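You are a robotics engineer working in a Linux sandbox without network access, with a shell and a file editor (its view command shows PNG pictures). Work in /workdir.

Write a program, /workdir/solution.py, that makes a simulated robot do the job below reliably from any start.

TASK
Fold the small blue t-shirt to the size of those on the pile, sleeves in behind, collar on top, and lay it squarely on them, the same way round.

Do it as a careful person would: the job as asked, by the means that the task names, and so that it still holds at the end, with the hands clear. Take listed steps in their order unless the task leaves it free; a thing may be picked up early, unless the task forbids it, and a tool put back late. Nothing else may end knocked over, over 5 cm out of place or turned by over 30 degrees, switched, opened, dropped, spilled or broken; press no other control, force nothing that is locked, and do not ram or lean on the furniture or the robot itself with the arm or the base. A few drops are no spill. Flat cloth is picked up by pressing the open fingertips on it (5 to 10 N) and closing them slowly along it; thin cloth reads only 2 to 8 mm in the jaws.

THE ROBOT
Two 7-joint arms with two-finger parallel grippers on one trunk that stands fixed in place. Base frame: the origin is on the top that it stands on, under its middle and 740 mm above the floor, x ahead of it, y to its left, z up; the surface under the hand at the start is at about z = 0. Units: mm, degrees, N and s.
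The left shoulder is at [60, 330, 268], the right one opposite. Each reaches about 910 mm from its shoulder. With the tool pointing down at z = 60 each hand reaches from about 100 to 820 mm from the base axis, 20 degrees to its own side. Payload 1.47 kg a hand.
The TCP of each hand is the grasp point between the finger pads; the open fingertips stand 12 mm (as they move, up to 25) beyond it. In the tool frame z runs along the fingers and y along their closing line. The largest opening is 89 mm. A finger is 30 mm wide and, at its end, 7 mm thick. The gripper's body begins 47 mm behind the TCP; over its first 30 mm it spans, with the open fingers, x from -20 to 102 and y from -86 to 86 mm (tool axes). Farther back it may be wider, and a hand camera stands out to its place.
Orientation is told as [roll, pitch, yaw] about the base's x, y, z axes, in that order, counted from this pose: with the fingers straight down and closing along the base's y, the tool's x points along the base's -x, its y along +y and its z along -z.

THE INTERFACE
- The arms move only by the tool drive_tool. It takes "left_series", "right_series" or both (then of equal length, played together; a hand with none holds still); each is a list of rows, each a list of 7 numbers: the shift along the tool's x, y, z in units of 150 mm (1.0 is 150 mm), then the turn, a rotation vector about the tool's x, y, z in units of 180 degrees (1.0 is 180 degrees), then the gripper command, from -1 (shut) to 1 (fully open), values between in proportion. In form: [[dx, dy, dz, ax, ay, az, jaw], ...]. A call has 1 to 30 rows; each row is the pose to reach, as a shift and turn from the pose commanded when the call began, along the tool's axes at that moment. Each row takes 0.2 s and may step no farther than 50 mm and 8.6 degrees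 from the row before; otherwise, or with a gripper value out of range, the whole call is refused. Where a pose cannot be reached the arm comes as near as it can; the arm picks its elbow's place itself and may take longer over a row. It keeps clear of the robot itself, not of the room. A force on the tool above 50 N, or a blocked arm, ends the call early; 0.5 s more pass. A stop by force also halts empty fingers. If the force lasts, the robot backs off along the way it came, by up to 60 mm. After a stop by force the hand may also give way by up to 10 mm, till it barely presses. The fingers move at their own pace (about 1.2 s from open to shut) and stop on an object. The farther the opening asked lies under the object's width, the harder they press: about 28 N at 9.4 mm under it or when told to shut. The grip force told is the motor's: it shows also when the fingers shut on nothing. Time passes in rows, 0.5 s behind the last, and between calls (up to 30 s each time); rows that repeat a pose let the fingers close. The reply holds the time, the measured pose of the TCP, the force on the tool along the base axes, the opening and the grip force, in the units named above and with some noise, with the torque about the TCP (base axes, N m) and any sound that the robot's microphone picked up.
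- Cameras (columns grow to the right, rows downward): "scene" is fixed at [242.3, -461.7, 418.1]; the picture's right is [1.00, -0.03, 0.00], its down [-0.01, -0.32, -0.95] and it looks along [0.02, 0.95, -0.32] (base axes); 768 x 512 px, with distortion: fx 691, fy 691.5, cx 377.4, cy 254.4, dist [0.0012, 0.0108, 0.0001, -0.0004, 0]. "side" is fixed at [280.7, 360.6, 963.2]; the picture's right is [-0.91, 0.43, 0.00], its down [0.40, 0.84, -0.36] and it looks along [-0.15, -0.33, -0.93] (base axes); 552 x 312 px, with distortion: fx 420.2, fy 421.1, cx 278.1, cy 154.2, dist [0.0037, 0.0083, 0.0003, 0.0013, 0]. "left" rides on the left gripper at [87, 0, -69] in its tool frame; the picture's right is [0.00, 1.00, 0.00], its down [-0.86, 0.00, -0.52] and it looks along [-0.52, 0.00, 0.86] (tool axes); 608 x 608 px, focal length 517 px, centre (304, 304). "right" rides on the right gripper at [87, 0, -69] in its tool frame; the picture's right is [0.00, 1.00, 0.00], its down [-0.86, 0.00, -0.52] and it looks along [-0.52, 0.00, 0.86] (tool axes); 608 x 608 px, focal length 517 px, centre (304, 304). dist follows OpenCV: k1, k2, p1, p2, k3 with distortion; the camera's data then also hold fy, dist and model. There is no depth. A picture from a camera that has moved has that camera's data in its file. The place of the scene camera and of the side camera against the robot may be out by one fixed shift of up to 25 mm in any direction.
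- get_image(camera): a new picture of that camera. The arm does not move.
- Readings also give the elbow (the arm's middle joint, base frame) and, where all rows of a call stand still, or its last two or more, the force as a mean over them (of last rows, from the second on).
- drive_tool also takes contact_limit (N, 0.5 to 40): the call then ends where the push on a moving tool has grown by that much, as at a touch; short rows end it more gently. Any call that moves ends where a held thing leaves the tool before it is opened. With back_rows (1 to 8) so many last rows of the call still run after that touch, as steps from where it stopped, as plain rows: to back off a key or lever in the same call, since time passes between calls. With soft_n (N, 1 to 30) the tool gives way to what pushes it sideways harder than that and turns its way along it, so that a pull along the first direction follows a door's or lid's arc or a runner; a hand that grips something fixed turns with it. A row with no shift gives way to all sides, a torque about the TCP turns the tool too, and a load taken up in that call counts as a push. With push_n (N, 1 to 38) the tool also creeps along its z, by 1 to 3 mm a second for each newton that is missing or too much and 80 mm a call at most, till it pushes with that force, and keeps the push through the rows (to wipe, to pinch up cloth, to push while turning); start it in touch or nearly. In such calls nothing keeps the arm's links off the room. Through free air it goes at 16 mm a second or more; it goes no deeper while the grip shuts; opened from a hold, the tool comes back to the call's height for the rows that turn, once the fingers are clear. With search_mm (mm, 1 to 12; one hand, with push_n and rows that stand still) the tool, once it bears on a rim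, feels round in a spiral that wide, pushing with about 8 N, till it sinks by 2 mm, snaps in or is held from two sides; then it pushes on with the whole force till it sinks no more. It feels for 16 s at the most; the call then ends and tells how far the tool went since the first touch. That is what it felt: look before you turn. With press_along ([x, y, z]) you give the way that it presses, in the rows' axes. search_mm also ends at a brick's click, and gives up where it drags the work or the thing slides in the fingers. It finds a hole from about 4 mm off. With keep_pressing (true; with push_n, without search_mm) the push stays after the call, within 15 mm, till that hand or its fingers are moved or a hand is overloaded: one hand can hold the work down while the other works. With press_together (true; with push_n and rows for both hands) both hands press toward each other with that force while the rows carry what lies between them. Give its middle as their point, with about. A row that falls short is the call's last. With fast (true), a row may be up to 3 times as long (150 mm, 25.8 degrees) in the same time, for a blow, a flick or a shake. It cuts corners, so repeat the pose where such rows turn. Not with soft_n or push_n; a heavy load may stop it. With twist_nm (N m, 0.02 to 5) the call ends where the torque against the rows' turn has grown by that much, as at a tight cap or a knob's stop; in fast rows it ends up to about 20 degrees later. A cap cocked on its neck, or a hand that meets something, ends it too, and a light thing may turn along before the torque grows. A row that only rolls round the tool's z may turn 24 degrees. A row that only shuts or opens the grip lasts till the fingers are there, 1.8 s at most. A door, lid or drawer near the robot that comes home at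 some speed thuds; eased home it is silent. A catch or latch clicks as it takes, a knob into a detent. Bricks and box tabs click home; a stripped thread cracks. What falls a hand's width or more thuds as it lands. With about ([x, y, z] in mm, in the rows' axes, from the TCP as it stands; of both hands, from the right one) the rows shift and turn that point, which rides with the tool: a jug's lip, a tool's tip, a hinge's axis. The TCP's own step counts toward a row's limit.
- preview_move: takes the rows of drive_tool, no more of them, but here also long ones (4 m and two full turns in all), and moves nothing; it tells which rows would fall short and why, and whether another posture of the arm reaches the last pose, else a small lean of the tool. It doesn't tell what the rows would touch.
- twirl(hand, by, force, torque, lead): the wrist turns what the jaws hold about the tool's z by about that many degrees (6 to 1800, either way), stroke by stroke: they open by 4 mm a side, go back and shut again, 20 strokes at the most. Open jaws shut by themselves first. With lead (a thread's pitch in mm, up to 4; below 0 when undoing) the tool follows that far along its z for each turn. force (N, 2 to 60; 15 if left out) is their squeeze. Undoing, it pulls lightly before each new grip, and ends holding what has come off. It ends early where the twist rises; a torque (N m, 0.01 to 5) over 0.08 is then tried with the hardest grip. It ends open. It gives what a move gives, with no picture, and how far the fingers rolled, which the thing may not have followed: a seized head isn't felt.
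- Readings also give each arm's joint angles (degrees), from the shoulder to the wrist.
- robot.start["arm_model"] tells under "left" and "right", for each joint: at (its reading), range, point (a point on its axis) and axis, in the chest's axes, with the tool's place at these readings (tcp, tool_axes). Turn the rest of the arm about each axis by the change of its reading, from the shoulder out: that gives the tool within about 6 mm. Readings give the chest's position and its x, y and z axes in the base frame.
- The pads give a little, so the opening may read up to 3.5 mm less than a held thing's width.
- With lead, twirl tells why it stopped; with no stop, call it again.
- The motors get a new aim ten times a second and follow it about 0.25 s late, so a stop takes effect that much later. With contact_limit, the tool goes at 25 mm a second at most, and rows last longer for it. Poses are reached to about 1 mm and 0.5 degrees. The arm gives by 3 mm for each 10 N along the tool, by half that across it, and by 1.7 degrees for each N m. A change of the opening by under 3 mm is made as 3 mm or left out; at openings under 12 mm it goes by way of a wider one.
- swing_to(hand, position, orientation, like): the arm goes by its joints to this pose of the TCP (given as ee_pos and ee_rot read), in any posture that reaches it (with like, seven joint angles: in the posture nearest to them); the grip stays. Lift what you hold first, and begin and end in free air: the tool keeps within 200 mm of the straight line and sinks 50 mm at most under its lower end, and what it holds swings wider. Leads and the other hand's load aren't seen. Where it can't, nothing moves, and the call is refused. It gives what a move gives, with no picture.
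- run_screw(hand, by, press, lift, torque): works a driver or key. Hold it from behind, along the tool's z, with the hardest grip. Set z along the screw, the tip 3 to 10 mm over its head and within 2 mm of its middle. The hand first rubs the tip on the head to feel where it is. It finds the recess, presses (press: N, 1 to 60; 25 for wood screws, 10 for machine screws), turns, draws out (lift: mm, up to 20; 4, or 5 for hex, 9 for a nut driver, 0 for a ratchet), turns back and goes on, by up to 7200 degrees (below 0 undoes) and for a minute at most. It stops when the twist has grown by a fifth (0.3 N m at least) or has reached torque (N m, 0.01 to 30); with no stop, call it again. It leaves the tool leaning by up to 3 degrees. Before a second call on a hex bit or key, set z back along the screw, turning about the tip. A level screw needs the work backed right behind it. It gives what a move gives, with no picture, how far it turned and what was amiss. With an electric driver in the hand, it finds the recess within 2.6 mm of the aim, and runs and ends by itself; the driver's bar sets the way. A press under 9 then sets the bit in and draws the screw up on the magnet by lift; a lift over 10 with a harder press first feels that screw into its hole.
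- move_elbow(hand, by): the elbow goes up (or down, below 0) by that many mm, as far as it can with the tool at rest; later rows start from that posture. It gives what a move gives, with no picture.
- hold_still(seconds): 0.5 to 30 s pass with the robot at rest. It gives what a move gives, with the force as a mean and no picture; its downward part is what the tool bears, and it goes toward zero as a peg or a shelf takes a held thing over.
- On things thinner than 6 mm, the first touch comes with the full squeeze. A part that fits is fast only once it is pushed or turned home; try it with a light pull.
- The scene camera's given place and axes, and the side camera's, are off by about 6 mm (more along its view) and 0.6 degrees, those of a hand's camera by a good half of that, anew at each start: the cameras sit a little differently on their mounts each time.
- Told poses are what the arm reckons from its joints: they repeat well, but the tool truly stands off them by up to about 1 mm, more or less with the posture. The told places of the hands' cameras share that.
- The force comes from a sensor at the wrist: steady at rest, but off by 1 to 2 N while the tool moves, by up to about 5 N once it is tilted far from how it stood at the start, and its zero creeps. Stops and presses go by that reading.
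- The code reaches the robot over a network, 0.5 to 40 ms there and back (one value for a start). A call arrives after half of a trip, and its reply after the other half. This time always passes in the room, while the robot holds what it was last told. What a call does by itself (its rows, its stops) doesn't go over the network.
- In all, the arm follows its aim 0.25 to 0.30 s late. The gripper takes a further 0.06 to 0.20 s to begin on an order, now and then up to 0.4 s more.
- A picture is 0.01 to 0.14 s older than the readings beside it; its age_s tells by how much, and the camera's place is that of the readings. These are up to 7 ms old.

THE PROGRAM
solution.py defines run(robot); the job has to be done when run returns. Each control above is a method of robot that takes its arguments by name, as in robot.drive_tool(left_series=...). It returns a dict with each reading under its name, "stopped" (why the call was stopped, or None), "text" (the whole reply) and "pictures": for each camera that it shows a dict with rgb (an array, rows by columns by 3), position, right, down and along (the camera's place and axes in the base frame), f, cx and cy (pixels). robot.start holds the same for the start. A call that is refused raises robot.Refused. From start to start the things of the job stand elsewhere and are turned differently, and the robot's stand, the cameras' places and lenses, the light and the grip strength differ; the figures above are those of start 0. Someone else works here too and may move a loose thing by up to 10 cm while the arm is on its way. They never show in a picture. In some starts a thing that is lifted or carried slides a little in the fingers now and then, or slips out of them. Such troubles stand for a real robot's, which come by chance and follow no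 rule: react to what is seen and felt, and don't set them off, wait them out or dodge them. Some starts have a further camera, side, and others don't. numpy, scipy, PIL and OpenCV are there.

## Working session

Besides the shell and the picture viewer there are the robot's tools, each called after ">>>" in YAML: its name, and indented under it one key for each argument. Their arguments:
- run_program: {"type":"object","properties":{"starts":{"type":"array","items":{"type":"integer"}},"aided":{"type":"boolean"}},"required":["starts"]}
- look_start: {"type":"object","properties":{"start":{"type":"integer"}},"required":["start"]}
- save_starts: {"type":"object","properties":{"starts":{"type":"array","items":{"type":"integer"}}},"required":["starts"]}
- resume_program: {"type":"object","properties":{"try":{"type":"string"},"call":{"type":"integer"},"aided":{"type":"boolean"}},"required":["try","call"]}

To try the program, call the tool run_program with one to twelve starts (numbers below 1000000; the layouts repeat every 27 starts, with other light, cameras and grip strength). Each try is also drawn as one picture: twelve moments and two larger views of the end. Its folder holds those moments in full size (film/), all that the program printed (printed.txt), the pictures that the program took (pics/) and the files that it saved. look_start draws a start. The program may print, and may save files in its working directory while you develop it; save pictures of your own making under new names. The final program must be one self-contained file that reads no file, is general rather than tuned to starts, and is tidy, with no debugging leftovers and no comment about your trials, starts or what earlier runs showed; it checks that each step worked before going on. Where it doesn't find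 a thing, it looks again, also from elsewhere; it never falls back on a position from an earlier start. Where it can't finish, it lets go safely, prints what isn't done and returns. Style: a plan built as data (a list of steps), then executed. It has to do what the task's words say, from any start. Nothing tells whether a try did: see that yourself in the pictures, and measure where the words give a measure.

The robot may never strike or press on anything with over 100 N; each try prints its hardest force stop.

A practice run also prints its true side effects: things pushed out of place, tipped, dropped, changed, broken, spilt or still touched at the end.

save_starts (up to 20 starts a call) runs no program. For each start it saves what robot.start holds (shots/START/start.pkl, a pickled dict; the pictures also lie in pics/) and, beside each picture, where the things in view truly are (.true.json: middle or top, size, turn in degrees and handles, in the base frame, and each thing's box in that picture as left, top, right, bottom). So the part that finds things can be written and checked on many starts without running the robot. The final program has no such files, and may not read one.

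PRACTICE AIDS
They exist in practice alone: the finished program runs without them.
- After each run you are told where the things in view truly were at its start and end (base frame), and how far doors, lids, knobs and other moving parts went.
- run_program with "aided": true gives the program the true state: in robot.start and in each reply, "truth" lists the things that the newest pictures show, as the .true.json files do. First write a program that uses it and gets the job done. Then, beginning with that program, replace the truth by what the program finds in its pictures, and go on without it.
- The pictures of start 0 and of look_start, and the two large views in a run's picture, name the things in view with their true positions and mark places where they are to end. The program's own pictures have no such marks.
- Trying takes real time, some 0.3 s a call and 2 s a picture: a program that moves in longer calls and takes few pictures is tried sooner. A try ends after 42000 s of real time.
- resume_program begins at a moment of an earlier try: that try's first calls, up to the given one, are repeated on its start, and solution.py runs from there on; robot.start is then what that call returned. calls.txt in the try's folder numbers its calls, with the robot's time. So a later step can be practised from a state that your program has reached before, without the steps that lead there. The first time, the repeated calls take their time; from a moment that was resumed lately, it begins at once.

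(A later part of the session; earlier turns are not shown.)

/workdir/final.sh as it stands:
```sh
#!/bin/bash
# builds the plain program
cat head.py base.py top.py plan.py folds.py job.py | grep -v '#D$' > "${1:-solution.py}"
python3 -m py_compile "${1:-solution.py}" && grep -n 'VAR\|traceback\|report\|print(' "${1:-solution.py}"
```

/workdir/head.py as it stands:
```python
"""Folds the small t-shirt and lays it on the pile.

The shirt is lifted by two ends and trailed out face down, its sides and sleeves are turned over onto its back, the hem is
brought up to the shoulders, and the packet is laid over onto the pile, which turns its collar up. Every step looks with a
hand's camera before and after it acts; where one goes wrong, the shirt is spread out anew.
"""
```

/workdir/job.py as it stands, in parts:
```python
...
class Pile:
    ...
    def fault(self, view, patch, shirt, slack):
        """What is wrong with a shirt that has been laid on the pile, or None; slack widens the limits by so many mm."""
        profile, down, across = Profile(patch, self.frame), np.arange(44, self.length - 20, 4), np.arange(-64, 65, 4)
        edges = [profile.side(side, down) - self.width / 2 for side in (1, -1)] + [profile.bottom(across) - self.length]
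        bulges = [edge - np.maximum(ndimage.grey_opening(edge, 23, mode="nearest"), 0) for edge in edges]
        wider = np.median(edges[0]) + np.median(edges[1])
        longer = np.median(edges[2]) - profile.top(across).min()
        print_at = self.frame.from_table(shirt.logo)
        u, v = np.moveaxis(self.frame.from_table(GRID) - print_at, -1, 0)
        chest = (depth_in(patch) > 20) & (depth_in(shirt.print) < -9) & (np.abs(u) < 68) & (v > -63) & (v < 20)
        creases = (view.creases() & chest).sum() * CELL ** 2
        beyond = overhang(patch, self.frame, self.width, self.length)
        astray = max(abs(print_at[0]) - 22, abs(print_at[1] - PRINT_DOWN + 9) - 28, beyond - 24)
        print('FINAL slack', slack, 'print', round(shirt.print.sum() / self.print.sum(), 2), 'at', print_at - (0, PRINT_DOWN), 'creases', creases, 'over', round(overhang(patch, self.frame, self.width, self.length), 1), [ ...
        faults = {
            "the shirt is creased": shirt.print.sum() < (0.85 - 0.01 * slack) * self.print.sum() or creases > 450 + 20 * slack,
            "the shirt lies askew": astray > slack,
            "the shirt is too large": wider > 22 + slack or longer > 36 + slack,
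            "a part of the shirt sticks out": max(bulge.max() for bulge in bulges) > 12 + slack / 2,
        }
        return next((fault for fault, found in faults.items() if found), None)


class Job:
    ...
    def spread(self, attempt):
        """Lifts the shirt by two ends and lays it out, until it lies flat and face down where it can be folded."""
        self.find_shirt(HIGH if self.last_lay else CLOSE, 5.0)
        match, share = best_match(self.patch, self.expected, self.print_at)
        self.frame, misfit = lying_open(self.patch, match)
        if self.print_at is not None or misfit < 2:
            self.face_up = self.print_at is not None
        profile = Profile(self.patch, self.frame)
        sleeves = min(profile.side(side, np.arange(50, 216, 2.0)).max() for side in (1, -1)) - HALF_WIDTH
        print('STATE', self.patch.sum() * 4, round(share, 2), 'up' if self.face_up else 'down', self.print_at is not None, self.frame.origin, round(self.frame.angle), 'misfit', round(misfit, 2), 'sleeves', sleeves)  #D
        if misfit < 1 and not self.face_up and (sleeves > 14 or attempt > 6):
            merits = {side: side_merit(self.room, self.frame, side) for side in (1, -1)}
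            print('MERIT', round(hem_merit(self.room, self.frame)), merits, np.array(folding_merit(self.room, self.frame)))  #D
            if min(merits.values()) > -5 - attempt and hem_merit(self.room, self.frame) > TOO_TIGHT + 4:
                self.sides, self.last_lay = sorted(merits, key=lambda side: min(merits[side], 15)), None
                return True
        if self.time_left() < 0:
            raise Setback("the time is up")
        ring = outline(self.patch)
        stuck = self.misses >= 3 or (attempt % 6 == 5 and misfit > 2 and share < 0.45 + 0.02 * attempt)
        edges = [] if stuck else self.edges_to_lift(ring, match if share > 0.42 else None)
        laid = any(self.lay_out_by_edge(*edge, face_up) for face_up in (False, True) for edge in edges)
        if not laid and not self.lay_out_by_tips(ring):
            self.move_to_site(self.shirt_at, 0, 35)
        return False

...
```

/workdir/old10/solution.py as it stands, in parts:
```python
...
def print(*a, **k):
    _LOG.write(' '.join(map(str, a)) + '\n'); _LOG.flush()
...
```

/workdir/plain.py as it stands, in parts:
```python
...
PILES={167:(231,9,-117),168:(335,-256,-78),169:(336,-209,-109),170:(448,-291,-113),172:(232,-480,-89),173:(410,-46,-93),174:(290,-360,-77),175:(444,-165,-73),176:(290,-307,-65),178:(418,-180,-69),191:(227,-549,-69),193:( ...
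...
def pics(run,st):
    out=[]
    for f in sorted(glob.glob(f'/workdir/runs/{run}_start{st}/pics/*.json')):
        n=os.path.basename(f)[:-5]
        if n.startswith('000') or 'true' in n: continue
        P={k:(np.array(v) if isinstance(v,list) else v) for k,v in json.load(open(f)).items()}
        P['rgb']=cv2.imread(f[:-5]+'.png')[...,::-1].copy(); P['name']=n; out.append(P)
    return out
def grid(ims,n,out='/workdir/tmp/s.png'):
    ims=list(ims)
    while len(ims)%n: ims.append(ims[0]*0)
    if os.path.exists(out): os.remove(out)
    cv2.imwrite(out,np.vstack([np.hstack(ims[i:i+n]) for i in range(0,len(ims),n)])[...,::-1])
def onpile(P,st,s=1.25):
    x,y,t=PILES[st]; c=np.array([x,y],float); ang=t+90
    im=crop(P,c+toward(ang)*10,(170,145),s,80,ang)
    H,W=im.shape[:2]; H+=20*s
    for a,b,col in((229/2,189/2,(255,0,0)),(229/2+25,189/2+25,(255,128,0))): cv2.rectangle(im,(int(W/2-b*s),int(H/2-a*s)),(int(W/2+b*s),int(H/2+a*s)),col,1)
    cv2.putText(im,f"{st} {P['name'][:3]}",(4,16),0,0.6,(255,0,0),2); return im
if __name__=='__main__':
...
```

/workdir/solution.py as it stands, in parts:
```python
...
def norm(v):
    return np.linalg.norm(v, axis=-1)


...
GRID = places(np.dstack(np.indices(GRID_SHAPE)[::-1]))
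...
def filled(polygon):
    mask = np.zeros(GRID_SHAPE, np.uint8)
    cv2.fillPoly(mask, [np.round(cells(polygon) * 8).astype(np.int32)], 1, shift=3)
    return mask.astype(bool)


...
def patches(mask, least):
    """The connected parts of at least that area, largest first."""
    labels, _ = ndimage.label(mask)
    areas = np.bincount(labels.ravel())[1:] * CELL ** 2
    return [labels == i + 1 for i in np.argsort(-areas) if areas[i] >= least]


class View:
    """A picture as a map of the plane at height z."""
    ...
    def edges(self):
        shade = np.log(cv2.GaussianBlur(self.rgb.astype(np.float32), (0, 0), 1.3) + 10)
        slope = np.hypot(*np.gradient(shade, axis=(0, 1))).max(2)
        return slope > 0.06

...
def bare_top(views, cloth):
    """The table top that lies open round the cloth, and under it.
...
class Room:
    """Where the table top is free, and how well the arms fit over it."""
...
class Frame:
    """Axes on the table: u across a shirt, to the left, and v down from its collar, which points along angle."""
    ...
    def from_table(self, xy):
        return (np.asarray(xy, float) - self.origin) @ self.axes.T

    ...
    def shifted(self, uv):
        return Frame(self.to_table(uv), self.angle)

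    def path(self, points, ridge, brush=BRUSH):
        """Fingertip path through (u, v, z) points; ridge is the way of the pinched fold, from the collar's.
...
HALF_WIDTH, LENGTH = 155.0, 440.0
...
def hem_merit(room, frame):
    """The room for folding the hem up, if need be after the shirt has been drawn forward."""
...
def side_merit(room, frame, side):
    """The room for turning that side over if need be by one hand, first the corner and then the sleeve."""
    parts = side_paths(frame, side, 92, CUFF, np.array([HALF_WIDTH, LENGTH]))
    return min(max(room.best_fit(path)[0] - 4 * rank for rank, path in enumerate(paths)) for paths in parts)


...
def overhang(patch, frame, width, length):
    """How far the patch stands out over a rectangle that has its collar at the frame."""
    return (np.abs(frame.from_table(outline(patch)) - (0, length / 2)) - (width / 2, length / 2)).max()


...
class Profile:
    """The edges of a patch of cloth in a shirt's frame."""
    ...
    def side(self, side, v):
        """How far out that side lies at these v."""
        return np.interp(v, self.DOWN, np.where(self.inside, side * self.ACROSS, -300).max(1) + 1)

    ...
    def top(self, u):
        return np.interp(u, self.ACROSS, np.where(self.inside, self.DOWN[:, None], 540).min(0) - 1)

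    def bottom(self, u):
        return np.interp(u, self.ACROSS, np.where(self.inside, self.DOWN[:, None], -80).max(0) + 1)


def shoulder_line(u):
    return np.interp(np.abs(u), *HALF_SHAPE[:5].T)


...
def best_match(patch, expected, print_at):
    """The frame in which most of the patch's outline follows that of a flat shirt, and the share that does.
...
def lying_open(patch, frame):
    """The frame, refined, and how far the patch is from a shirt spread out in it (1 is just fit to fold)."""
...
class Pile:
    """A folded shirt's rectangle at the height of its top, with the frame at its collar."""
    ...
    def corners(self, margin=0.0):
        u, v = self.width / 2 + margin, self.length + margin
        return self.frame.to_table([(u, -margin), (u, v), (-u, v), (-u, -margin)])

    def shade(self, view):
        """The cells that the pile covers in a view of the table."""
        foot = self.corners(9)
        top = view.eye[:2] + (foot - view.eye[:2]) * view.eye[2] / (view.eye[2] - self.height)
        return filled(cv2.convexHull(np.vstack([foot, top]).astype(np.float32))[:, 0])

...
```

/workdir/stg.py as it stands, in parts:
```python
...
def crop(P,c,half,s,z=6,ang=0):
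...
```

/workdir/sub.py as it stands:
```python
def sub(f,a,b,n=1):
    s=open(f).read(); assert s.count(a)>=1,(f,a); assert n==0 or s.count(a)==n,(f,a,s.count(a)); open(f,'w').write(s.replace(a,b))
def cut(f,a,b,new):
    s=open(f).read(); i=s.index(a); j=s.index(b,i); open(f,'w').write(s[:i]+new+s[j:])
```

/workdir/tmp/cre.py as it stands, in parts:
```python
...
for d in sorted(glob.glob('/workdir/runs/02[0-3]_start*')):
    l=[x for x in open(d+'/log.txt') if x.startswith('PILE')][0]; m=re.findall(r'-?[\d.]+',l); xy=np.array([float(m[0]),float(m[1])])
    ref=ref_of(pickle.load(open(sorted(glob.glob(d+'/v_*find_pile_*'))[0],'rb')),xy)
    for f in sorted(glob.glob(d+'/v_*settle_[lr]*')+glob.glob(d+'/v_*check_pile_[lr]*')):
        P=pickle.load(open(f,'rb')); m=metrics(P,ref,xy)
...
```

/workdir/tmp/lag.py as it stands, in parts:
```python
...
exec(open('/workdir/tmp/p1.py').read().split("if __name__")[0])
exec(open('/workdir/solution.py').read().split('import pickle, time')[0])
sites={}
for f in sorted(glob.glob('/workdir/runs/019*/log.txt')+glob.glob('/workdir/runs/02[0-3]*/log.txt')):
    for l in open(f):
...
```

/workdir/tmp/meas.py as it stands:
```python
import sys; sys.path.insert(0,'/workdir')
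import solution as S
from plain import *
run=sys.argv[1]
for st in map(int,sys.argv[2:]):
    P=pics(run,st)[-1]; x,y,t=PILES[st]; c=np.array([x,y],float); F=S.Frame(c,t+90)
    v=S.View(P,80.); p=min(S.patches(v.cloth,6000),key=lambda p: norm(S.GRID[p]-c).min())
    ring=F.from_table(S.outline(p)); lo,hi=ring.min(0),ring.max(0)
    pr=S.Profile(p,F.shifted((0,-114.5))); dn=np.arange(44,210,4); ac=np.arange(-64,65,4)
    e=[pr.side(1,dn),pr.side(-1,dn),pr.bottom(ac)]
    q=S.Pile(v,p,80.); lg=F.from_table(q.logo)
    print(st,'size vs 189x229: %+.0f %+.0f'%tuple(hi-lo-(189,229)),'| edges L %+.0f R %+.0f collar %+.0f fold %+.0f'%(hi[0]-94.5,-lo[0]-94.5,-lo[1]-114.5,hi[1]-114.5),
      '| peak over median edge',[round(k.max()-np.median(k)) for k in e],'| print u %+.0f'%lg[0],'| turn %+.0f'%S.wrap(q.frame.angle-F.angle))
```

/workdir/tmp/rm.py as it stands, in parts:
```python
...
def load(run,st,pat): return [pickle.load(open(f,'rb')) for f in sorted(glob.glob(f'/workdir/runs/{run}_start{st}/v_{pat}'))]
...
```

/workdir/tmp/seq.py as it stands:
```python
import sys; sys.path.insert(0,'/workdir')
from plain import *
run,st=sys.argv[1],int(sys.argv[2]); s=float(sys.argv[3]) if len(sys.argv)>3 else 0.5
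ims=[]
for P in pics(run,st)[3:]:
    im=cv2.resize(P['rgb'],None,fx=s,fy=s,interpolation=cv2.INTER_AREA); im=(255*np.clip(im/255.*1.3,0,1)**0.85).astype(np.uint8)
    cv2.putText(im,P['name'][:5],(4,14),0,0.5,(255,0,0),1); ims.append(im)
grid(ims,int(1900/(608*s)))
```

>>> run_program:
  starts: [190,192,194,195,204]
  aided: false

```text
start 190: the program ran to its end; ended at 240 s after 159 calls; force stops 0; side effects: none; picture: runs/029_start190/film.png
truly, at the start (base frame, mm): small blue t-shirt middle [250.0, -51.0, 26.0], its own corners (two of the hem, then the upper outer ends) [[269.0, -52.0, 1.0], [219.0, -8.0, 1.0], [187.0, 20.0, 5.0], [335.0, -101.0, 1.0]], the middle of its top edge [214.0, 58.0, 1.0], 24% lying open; folded blue t-shirt middle [369.0, -292.0, 52.0], turned -72.0 degrees; folded blue t-shirt middle [373.0, -286.0, 31.0], turned -70.0 degrees; folded blue t-shirt middle [370.0, -292.0, 10.0], turned -73.0 degrees
truly, at the end (base frame, mm): small blue t-shirt middle [347.0, -300.0, 77.0], its own corners (two of the hem, then the upper outer ends) [[389.0, -178.0, 20.0], [439.0, -310.0, 69.0], [417.0, -298.0, 93.0], [347.0, -297.0, 73.0]], the middle of its top edge [465.0, -272.0, 64.0], 30% lying open; folded blue t-shirt middle [369.0, -292.0, 52.0], turned -72.0 degrees
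The shirt lies folded on the pile.

start 192: the program ran to its end; ended at 280 s after 175 calls; force stops 0; side effects: none; picture: runs/029_start192/film.png
truly, at the start (base frame, mm): small blue t-shirt middle [343.0, 5.0, 26.0], its own corners (two of the hem, then the upper outer ends) [[358.0, -7.0, 1.0], [342.0, 58.0, 1.0], [331.0, 99.0, 5.0], [386.0, -84.0, 1.0]], the middle of its top edge [375.0, 115.0, 1.0], 24% lying open; folded blue t-shirt middle [378.0, -311.0, 52.0], turned -103.0 degrees; folded blue t-shirt middle [384.0, -314.0, 31.0], turned -102.0 degrees; folded blue t-shirt middle [377.0, -317.0, 10.0], turned -105.0 degrees
truly, at the end (base frame, mm): small blue t-shirt middle [365.0, -314.0, 76.0], its own corners (two of the hem, then the upper outer ends) [[452.0, -294.0, 78.0], [452.0, -388.0, 67.0], [412.0, -384.0, 88.0], [402.0, -327.0, 84.0]], the middle of its top edge [476.0, -338.0, 64.0], 31% lying open; folded blue t-shirt middle [378.0, -311.0, 52.0], turned -103.0 degrees
Trying again: the fingers catch too little cloth.
The shirt lies folded on the pile.

start 194: the program ran to its end; ended at 257 s after 152 calls; force stops 0; side effects: none; picture: runs/029_start194/film.png
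truly, at the start (base frame, mm): small blue t-shirt middle [401.0, 285.0, 26.0], its own corners (two of the hem, then the upper outer ends) [[419.0, 282.0, 1.0], [374.0, 331.0, 1.0], [344.0, 361.0, 5.0], [481.0, 228.0, 1.0]], the middle of its top edge [375.0, 397.0, 1.0], 24% lying open; folded blue t-shirt middle [231.0, 9.0, 52.0], turned -117.0 degrees; folded blue t-shirt middle [236.0, 15.0, 31.0], turned -116.0 degrees; folded blue t-shirt middle [228.0, 12.0, 10.0], turned -118.0 degrees; clothes basket middle [454.0, 760.0, 25.0], turned -90.0 degrees
truly, at the end (base frame, mm): small blue t-shirt middle [213.0, 24.0, 80.0], its own corners (two of the hem, then the upper outer ends) [[301.0, 11.0, 79.0], [273.0, -55.0, 77.0], [229.0, 57.0, 84.0], [228.0, 17.0, 79.0]], the middle of its top edge [321.0, -28.0, 64.0], 26% lying open
The shirt lies folded on the pile.

start 195: the program ran to its end; ended at 246 s after 155 calls; force stops 0; side effects: none; picture: runs/029_start195/film.png
truly, at the start (base frame, mm): small blue t-shirt middle [298.0, 57.0, 26.0], its own corners (two of the hem, then the upper outer ends) [[316.0, 53.0, 1.0], [273.0, 105.0, 1.0], [246.0, 137.0, 5.0], [375.0, -4.0, 1.0]], the middle of its top edge [278.0, 171.0, 1.0], 24% lying open; folded blue t-shirt middle [335.0, -256.0, 52.0], turned -78.0 degrees; folded blue t-shirt middle [341.0, -245.0, 31.0], turned -76.0 degrees; clothes basket middle [404.0, 610.0, 25.0], turned -90.0 degrees; folded blue t-shirt middle [337.0, -252.0, 10.0], turned -79.0 degrees; washing powder box middle [649.0, 620.0, 65.0], turned -85.0 degrees
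truly, at the end (base frame, mm): small blue t-shirt middle [327.0, -256.0, 77.0], its own corners (two of the hem, then the upper outer ends) [[399.0, -199.0, 68.0], [424.0, -329.0, 74.0], [352.0, -198.0, 89.0], [383.0, -246.0, 70.0]], the middle of its top edge [445.0, -230.0, 64.0], 29% lying open; folded blue t-shirt middle [335.0, -256.0, 52.0], turned -78.0 degrees
The shirt lies folded on the pile.

start 204: the program ran to its end; ended at 1111 s after 646 calls; force stops 0; side effects: none; picture: runs/029_start204/film.png
truly, at the start (base frame, mm): small blue t-shirt middle [162.0, 74.0, 26.0], its own corners (two of the hem, then the upper outer ends) [[179.0, 65.0, 1.0], [153.0, 127.0, 1.0], [136.0, 165.0, 5.0], [218.0, -7.0, 1.0]], the middle of its top edge [177.0, 188.0, 1.0], 24% lying open; folded blue t-shirt middle [280.0, -231.0, 52.0], turned -99.0 degrees; folded blue t-shirt middle [285.0, -233.0, 31.0], turned -98.0 degrees; folded blue t-shirt middle [279.0, -240.0, 10.0], turned -101.0 degrees; washing powder box middle [499.0, 520.0, 65.0], turned -85.0 degrees; clothes basket middle [254.0, 510.0, 25.0], turned -90.0 degrees
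truly, at the end (base frame, mm): small blue t-shirt middle [283.0, 65.0, 5.0], its own corners (two of the hem, then the upper outer ends) [[531.0, 126.0, 2.0], [412.0, -133.0, 9.0], [96.0, -37.0, 5.0], [237.0, 288.0, 1.0]], the middle of its top edge [98.0, 125.0, 2.0], 87% lying open; folded blue t-shirt middle [280.0, -231.0, 52.0], turned -99.0 degrees
Could not fold the other side and its sleeve in: it does not work out.
Could not spread the shirt out face down: it does not work out.
Could not spread the shirt out face down: the time is up.
Not done: spread the shirt out face down; draw the sleeves out; fold one side and its sleeve in; fold the other side and its sleeve in; fold the hem up; turn the folded shirt round; lay the shirt on the pile; draw it into place.
```

```bash
cd /workdir && python3 - <<'EOF'
import json
p=json.load(open('tmp/piles.json')); p.update({"190":[369,-292,-72],"192":[378,-311,-103],"194":[231,9,-117],"195":[335,-256,-78],"204":[280,-231,-99]}); json.dump(p,open('tmp/piles.json','w'))
EOF
python3 tmp/meas.py 029 190 192 194 195; python3 tmp/seq.py 029 204 0.28; cp tmp/s.png tmp/s204.png; python3 tmp/seq.py 029 190 0.5; cp tmp/s.png tmp/s190.png; python3 plain.py 029 190 192 194 195
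```

```text
190 size vs 189x229: +11 +3 | edges L +13 R -2 collar -7 fold +10 | peak over median edge [10, 4, 2] | print u -22 | turn +1
192 size vs 189x229: +14 -2 | edges L +7 R +7 collar +3 fold -5 | peak over median edge [3, 2, 2] | print u -8 | turn +2
194 size vs 189x229: -0 -6 | edges L +7 R -7 collar -13 fold +7 | peak over median edge [4, 8, 2] | print u +17 | turn +3
195 size vs 189x229: +20 +3 | edges L +11 R +9 collar +10 fold -7 | peak over median edge [15, 12, 2] | print u -0 | turn +7
```

View /workdir/tmp/s.png

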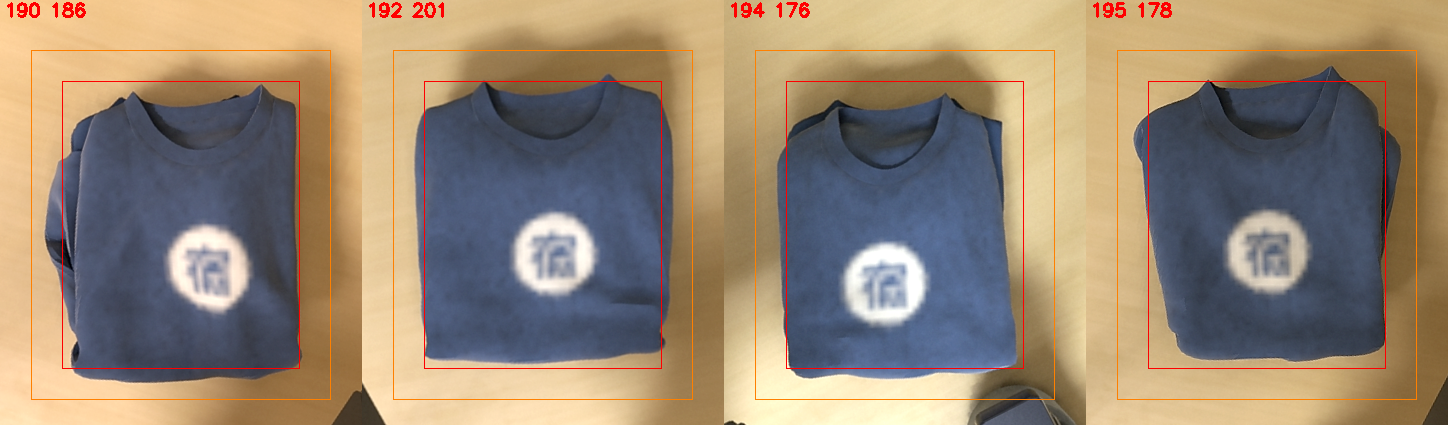

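View /workdir/runs/029_start190/film.png

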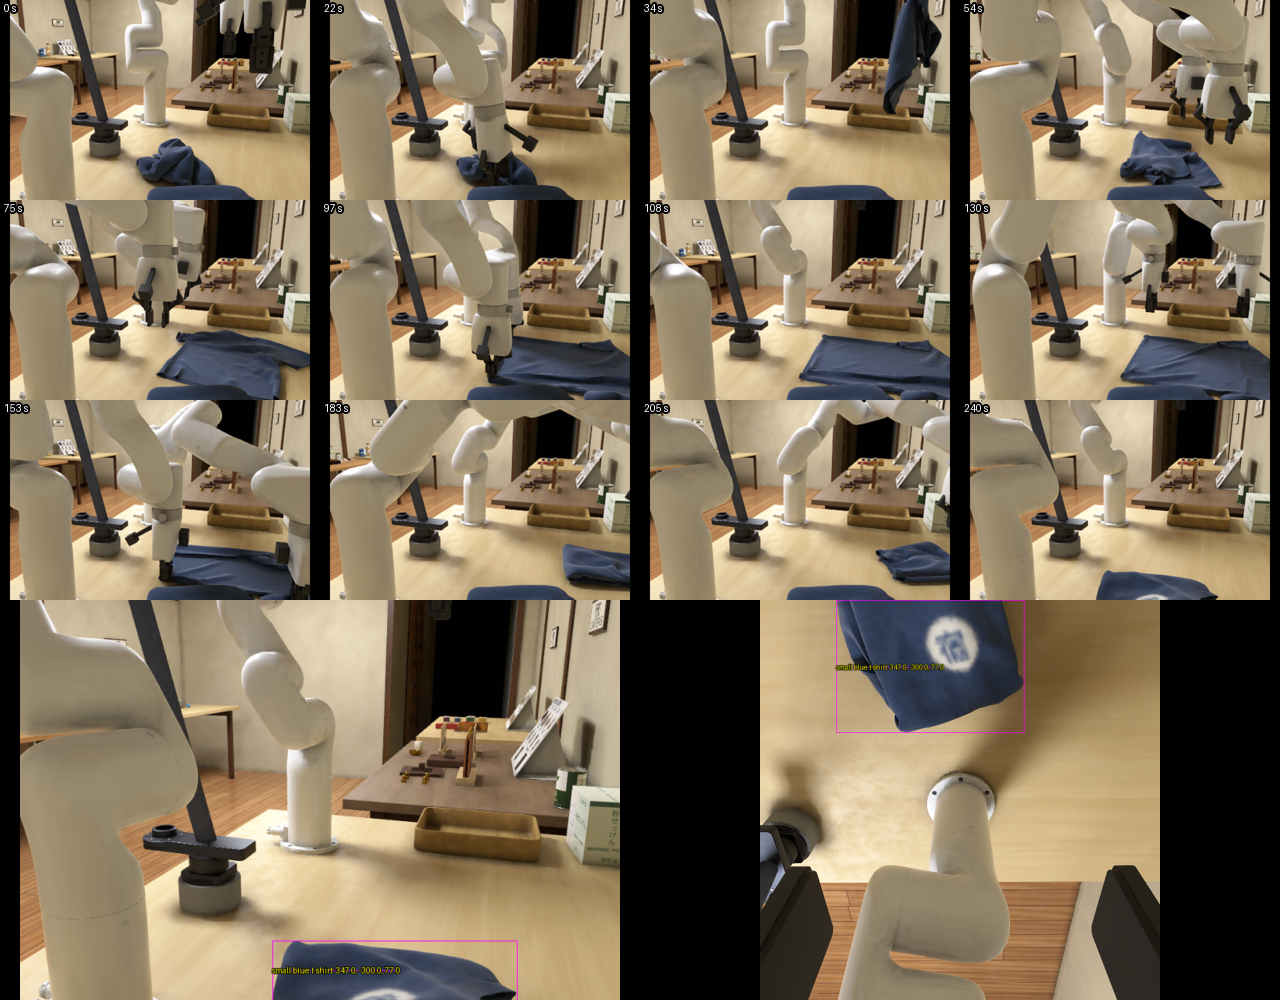

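View /workdir/tmp/s204.png

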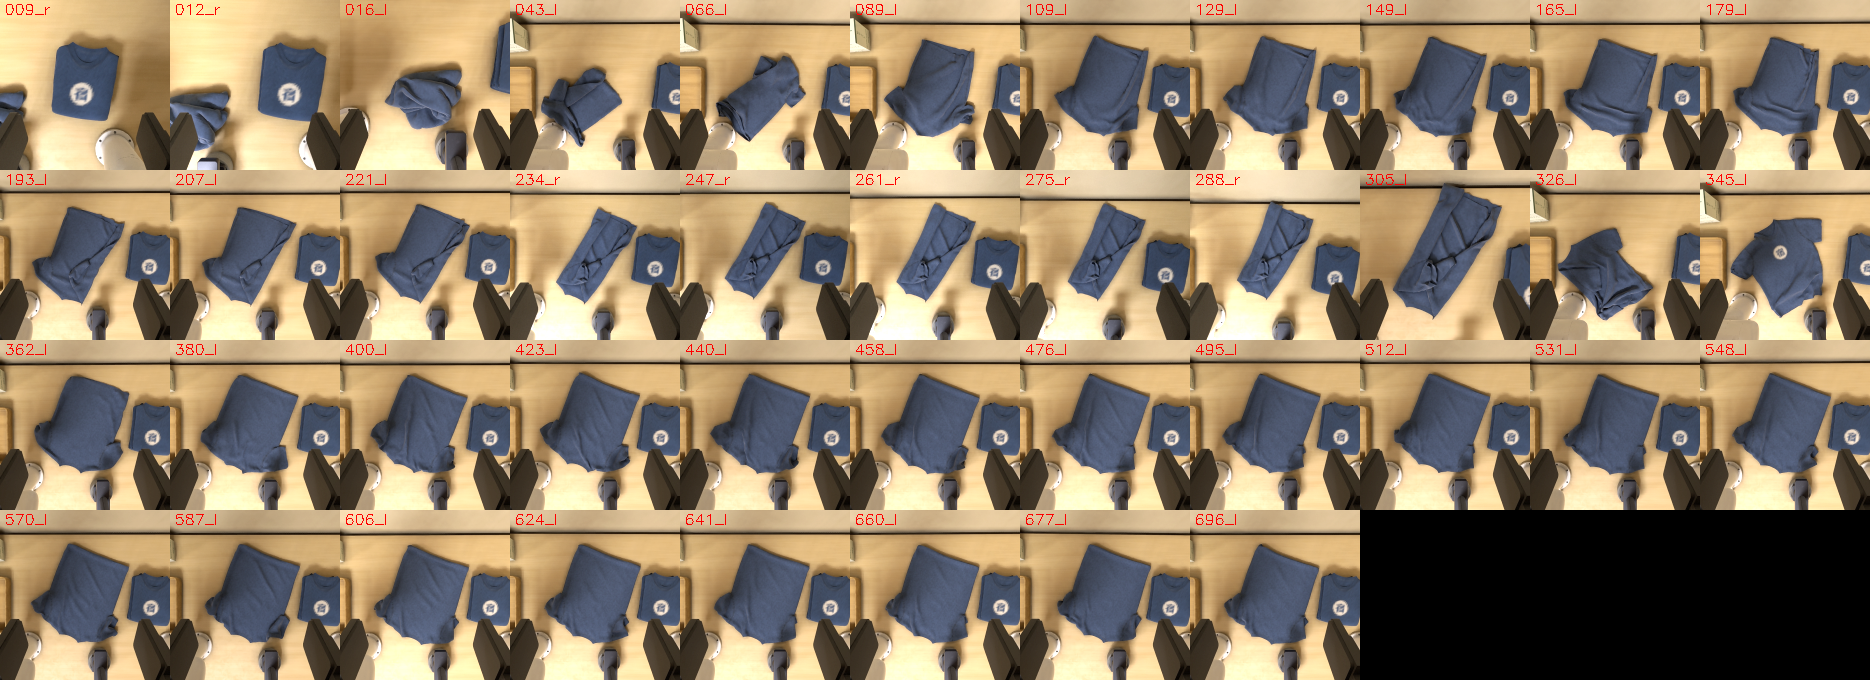

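```bash
cd /workdir && python3 - <<'EOF'
from plain import *
ims=[]
for run,st in(('029',190),('028',182),('028',179)):
    ps=pics(run,st); print(st,[P['name'][:3] for P in ps])
    import solution as S
    for P in ps[-8:]:
        v=S.View(P,8.); f=S.patches(v.cloth,9000); c=np.array(PILES[st][:2],float)
        g=[p for p in f if norm(S.GRID[p].mean(0)-c)>90] or f
        im=crop(P,S.GRID[g[0]].mean(0),(260,210),0.56,8,0); cv2.putText(im,f"{st} {P['name'][:3]}",(4,16),0,0.5,(255,0,0),2); ims.append(im)
grid(ims,8)
EOF
timeout 150 python3 - <<'EOF'
import sys; sys.path.insert(0,'/workdir')
import plain
exec(open('/workdir/solution.py').read())
np.set_printoptions(precision=0,suppress=True,linewidth=200)
ps=plain.pics('029',204); vs=[View(P,0) for P in ps[:3]]
cloth=np.any([v.cloth for v in vs],axis=0)&np.all([v.cloth|~v.seen for v in vs],axis=0); top=bare_top(vs,cloth)
v=View(ps[3],54); pile=Pile(v,min(patches(v.cloth,6000),key=lambda p:norm(GRID[p].mean(0)-(280,-231))),54); room=Room(top,filled(pile.corners(7)),66); print('wall',room.wall)
for P in ps:
    if P['name'][:3] not in '109 129 149 380 423 440 476 512 548 606 641 696'.split(): continue
    v=View(P,5); patch=ndimage.binary_fill_holes(patches(v.cloth&~pile.shade(v),9000)[0])
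    m,share=best_match(patch,161,None); f,mis=lying_open(patch,m); p=Profile(patch,f)
    u,w=np.linspace(-80,80,21),np.linspace(240,390,16); s=np.array([p.side(k,w)-HALF_WIDTH for k in(1,-1)]); h=p.bottom(1.4*u)-LENGTH
    print(P['name'][:3],round(share,2),f.origin,round(f.angle),'misfit %.2f'%mis,'sides',s.mean(1),'collar %.1f'%np.abs(p.top(u)-shoulder_line(u)).mean(),'hem',round(h.min()),round(h.max()),
      'sleeves',[p.side(k,np.arange(50,216,2.)).max()-HALF_WIDTH for k in(1,-1)],'merits',[round(side_merit(room,f,k)) for k in(1,-1)],'hem',round(hem_merit(room,f)))
EOF
```

```text
190 ['002', '003', '005', '009', '012', '015', '040', '063', '085', '100', '115', '131', '147', '150', '165', '168', '186']
182 ['002', '003', '005', '009', '012', '015', '035', '057', '078', '097', '113', '128', '134', '137', '157', '178', '196', '216', '233', '252', '266', '280', '294', '309', '312', '326', '329', '345']
179 ['002', '003', '005', '009', '012', '015', '038', '061', '082', '105', '120', '133', '147', '163', '166', '180', '183', '197', '201', '219']
wall 586.0
109 0.5 [ 69. 113.] 166 misfit 1.10 sides [ -7. -13.] collar 2.5 hem -13 5 sleeves [np.float64(24.0), np.float64(72.0)] merits [-8, 25] hem -27
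129 0.54 [ 70. 121.] 164 misfit 1.26 sides [-12. -10.] collar 1.8 hem -11 -3 sleeves [np.float64(34.0), np.float64(70.0)] merits [1, 25] hem -23
149 0.5 [ 70. 144.] 161 misfit 0.94 sides [-10.  -7.] collar 2.2 hem -13 -7 sleeves [np.float64(30.0), np.float64(56.0)] merits [-10, 25] hem -12
380 0.67 [ 94. 168.] 158 misfit 0.84 sides [-0.  0.] collar 4.4 hem -21 -18 sleeves [np.float64(76.0), np.float64(46.0)] merits [-1, 21] hem -32
423 0.58 [ 98. 148.] 160 misfit 1.27 sides [0. 0.] collar 6.5 hem -32 -21 sleeves [np.float64(64.0), np.float64(68.0)] merits [-2, 18] hem -35
440 0.56 [ 94. 145.] 161 misfit 1.08 sides [-2. -1.] collar 5.5 hem -27 -23 sleeves [np.float64(52.0), np.float64(68.0)] merits [1, 19] hem -33
476 0.54 [ 90. 141.] 161 misfit 1.24 sides [-2. -1.] collar 4.8 hem -31 -23 sleeves [np.float64(40.0), np.float64(62.0)] merits [4, 21] hem -31
512 0.57 [ 93. 148.] 160 misfit 1.16 sides [0. 0.] collar 6.2 hem -29 -21 sleeves [np.float64(42.0), np.float64(52.0)] merits [14, 21] hem -35
548 0.56 [ 90. 144.] 160 misfit 1.16 sides [-0. -0.] collar 4.6 hem -29 -21 sleeves [np.float64(44.0), np.float64(60.0)] merits [13, 21] hem -29
606 0.53 [ 87. 133.] 162 misfit 1.40 sides [-2. -2.] collar 5.2 hem -35 -19 sleeves [np.float64(30.0), np.float64(54.0)] merits [-4, 22] hem -31
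641 0.52 [ 88. 130.] 162 misfit 1.32 sides [-1. -0.] collar 5.1 hem -33 -19 sleeves [np.float64(36.0), np.float64(56.0)] merits [-11, 21] hem -27
696 0.5 [ 90. 136.] 161 misfit 1.56 sides [-0.  0.] collar 4.7 hem -39 -25 sleeves [np.float64(44.0), np.float64(56.0)] merits [-2, 21] hem -31
```

View /workdir/tmp/s.png

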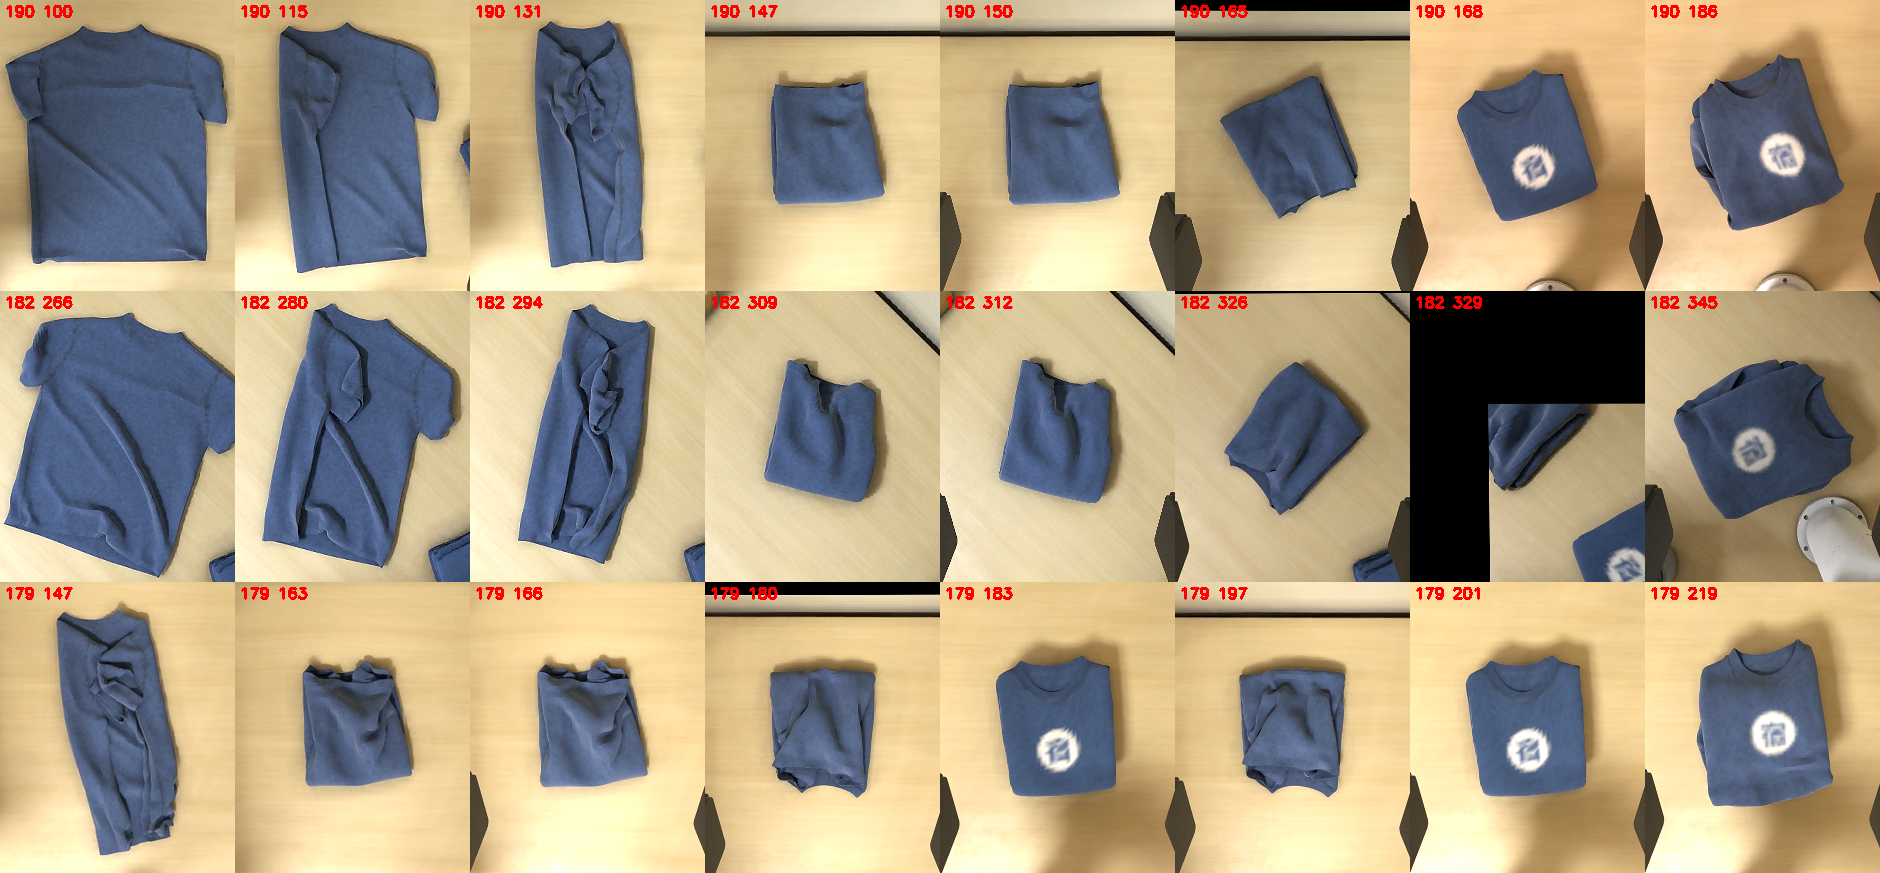

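```bash
cd /workdir && cat > tmp/reach.py <<'EOF'
import sys; sys.path.insert(0,'/workdir')
import solution as S
from plain import *
L=[]
def add(P,xy,ang,name,note=''):
    v=S.View(P,80.); f=S.patches(v.cloth,6000)
    if not f: return
    p=min(f,key=lambda p: norm(S.GRID[p]-xy).min()); q=S.Pile(v,p,80.)
    if q.logo is None: return
    F=S.Frame(xy,ang).shifted((0,-108)); pr=S.Profile(p,F); dn=np.arange(44,196,4); u=F.from_table(q.logo)[0]
    r=[pr.side(k,dn).max()-k*u for k in(1,-1)]
    L.append((max(r),abs(r[0]-r[1])/2,name+note,crop(P,xy,(140,130),0.85,80,ang)))
for d in sorted(glob.glob('/workdir/runs/02[1-3]_start*')):
    T=open(d+'/log.txt').read().split('\n'); m=re.findall(r'-?[\d.]+',[x for x in T if x.startswith('PILE')][0]); xy=np.array([float(m[0]),float(m[1])])
    fs=sorted(glob.glob(d+'/v_*settle_[lr]*')+glob.glob(d+'/v_*check_pile_[lr]*'))
    if fs: add(pickle.load(open(fs[-1],'rb')),xy,float(m[2]),d.split('start')[1])
for run,sts in(('024',(168,169,170,172,173,174,175,176,178,191,193)),('028',range(179,190)),('029',(190,192,194,195))):
    for st in sts:
        fs=sorted(glob.glob(f'/workdir/runs/{run}_start{st}/pics/*.json'))[-1]
        P={k:(np.array(v) if isinstance(v,list) else v) for k,v in json.load(open(fs)).items()}; P['rgb']=cv2.imread(fs[:-5]+'.png')[...,::-1].copy()
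        add(P,np.array(PILES[st][:2],float),PILES[st][2]+90,str(st))
L.sort(key=lambda e:-e[0]); print(len(L),[(n,round(a),round(b)) for a,b,n,_ in L]); ims=[]
for a,b,n,im in L[:24]: cv2.putText(im,f'{n}: {a:.0f} off {b:.0f}',(2,14),0,0.55,(255,0,0),2); ims.append(im)
grid(ims,8)
EOF
timeout 120 python3 tmp/reach.py
```

```text
61 [('146', 150, 43), ('145', 142, 28), ('165', 138, 24), ('190', 131, 30), ('173', 121, 6), ('175', 121, 17), ('164', 121, 14), ('182', 121, 13), ('140', 117, 7), ('188', 117, 14), ('151', 116, 14), ('179', 116, 17), ('186', 115, 9), ('155', 115, 5), ('166', 115, 16), ('158', 114, 11), ('191', 114, 16), ('169', 113, 8), ('138', 112, 4), ('153', 111, 16), ('163', 111, 12), ('192', 111, 8), ('160', 111, 9), ('157', 110, 6), ('181', 109, 4), ('178', 109, 5), ('176', 109, 6), ('147', 108, 10), ('193', 108, 5), ('549', 108, 8), ('136', 108, 10), ('189', 108, 4), ('139', 108, 9), ('195', 107, 1), ('174', 107, 10), ('143', 106, 10), ('149', 106, 11), ('185', 106, 6), ('159', 106, 2), ('135', 105, 1), ('148', 105, 1), ('144', 105, 5), ('141', 104, 13), ('170', 104, 5), ('183', 104, 7), ('194', 104, 9), ('142', 103, 4), ('154', 103, 4), ('184', 103, 8), ('582', 102, 5), ('560', 102, 3), ('172', 101, 7), ('168', 101, 4), ('162', 101, 3), ('555', 101, 2), ('137', 99, 5), ('180', 98, 1), ('152', 98, 4), ('161', 97, 1), ('187', 92, 0), ('156', 91, 0)]
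```

View /workdir/tmp/s.png

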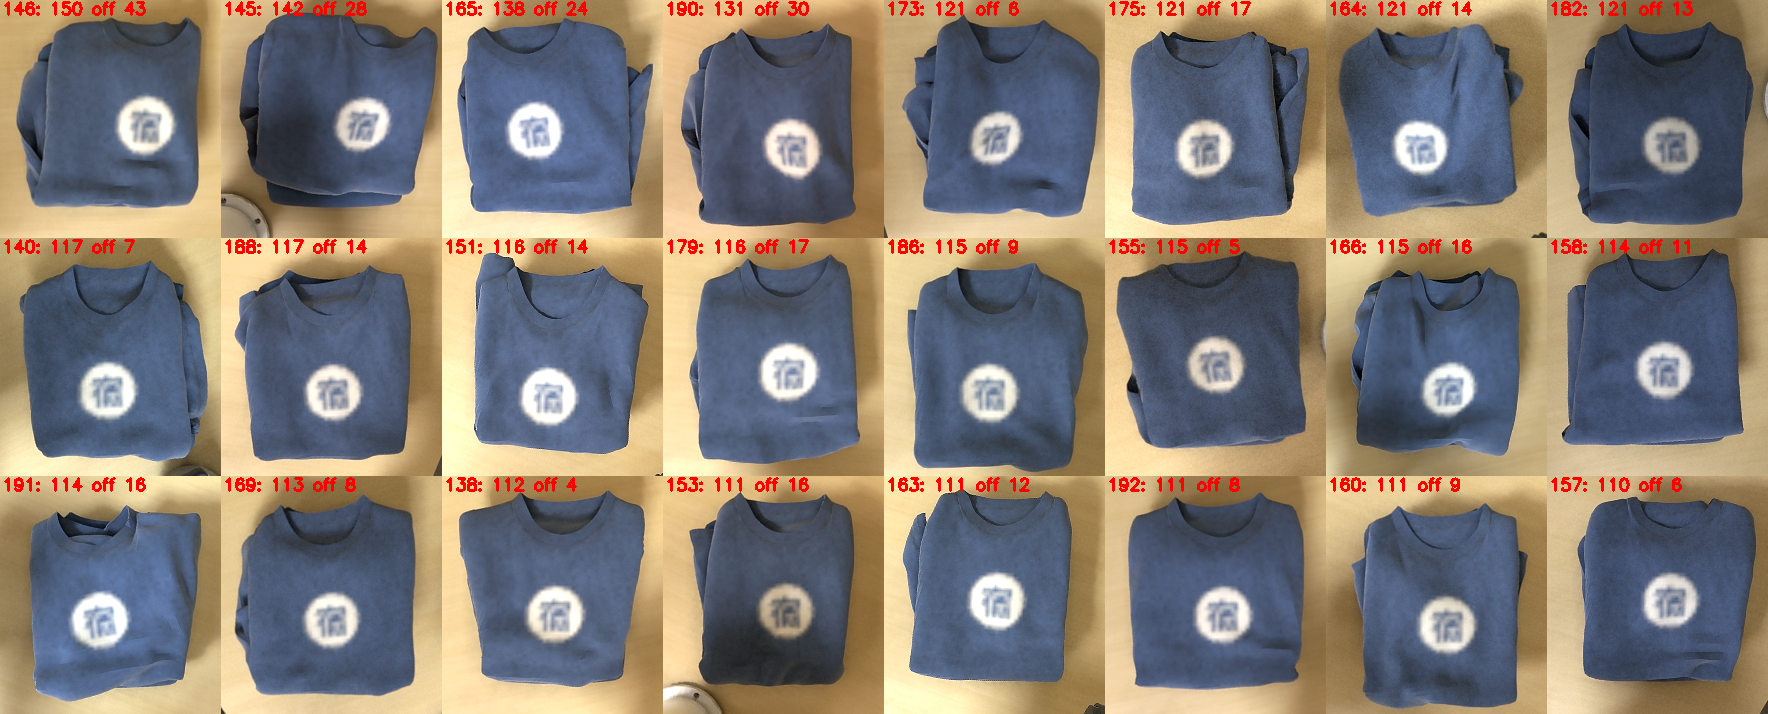

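```bash
cd /workdir && python3 - <<'EOF'
from sub import *
sub('job.py','''        beyond = overhang(patch, self.frame, self.width, self.length)
        astray''','''        beyond = overhang(patch, self.frame, self.width, self.length)
        lopsided = max(edges[0].max() - print_at[0], edges[1].max() + print_at[0])
        astray''')
sub('job.py','''            "the shirt is too large":''','''            "the collar is not in the middle": lopsided > 35 + slack,
            "the shirt is too large":''')
sub('job.py','''        stuck = self.misses >= 3 or (attempt % 6''','''        stuck = self.misses >= 3 or attempt == 9 or (attempt % 6''')
EOF
./final.sh >/dev/null; diff old15/solution.py solution.py; (timeout 170 python3 tmp/rp.py 029 190 17 /workdir/solution.py 2>&1 | tail -5 | cut -c1-160 | sed 's/^/190: /') & (timeout 170 python3 tmp/rp.py 029 194 40 /workdir/solution.py 2>&1 | tail -3 | cut -c1-160| sed 's/^/194: /'); wait
```

```text
1000a1001
>         lopsided = max(edges[0].max() - print_at[0], edges[1].max() + print_at[0])
1004a1006
>             "the collar is not in the middle": lopsided > 35 + slack,
1413c1415
<         stuck = self.misses >= 3 or (attempt % 6 == 5 and misfit > 2 and share < 0.45 + 0.02 * attempt)
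---
>         stuck = self.misses >= 3 or attempt == 9 or (attempt % 6 == 5 and misfit > 2 and share < 0.45 + 0.02 * attempt)
190: PIC 16 168_right right look_at_whole
190:   WAY way_to_pile 5 ['left', 'right'] gap [19. 26. 28. 27. 25. 25. 27. 27.]
190: PIC 17 186_right right look_at_whole
190: Could not draw it into place: the collar is not in the middle.
190:   WAY move_to_site -22 ['left'] gap 
194:   WAY way_to_pile 2 ['left', 'right'] gap [25. 26. 32. 26. 26. 26. 28. 27.]
194: PIC 17 176_right right look_at_whole
194: The shirt lies folded on the pile.
```

```bash
cd /workdir && mkdir -p old16 && cp head.py base.py top.py plan.py folds.py job.py solution.py old16/ && grep -c '#D\|open(' solution.py; grep -n 'open(' solution.py
```

```text
3
935:def lying_open(patch, frame):
1402:        self.frame, misfit = lying_open(self.patch, match)
1425:        self.frame = lying_open(self.patch, self.frame)[0]
```

>>> run_program:
  starts: [211]
  aided: false

```text
start 211: the program ran to its end; ended at 213 s after 153 calls; force stops 0; side effects: none; picture: runs/030_start211/film.png
truly, at the start (base frame, mm): small blue t-shirt middle [327.0, 69.0, 26.0], its own corners (two of the hem, then the upper outer ends) [[344.0, 62.0, 1.0], [309.0, 120.0, 1.0], [287.0, 155.0, 5.0], [394.0, -3.0, 1.0]], the middle of its top edge [324.0, 184.0, 1.0], 24% lying open; folded blue t-shirt middle [367.0, -391.0, 52.0], turned -75.0 degrees; clothes basket middle [454.0, 510.0, 25.0], turned -90.0 degrees; folded blue t-shirt middle [372.0, -383.0, 31.0], turned -73.0 degrees; folded blue t-shirt middle [368.0, -388.0, 10.0], turned -76.0 degrees
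truly, at the end (base frame, mm): small blue t-shirt middle [361.0, -390.0, 78.0], its own corners (two of the hem, then the upper outer ends) [[433.0, -327.0, 72.0], [455.0, -438.0, 64.0], [424.0, -359.0, 79.0], [414.0, -389.0, 78.0]], the middle of its top edge [469.0, -344.0, 64.0], 28% lying open; folded blue t-shirt middle [367.0, -391.0, 52.0], turned -74.0 degrees
The shirt lies folded on the pile.
```

```bash
cd /workdir && cmp solution.py runs/030_start211/solution.py && echo "same file as was run" && python3 - <<'EOF'
import json
p=json.load(open('tmp/piles.json')); p["211"]=[367,-391,-74]; json.dump(p,open('tmp/piles.json','w'))
EOF
python3 tmp/meas.py 030 211; python3 plain.py 030 211; cat runs/029_start204/printed.txt | cut -c1-120
```

```text
same file as was run
211 size vs 189x229: +14 -7 | edges L +6 R +8 collar +4 fold -11 | peak over median edge [8, 12, 2] | print u +6 | turn +3
Could not fold the other side and its sleeve in: it does not work out.
Could not spread the shirt out face down: it does not work out.
Could not spread the shirt out face down: the time is up.
Not done: spread the shirt out face down; draw the sleeves out; fold one side and its sleeve in; fold the other side and
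```

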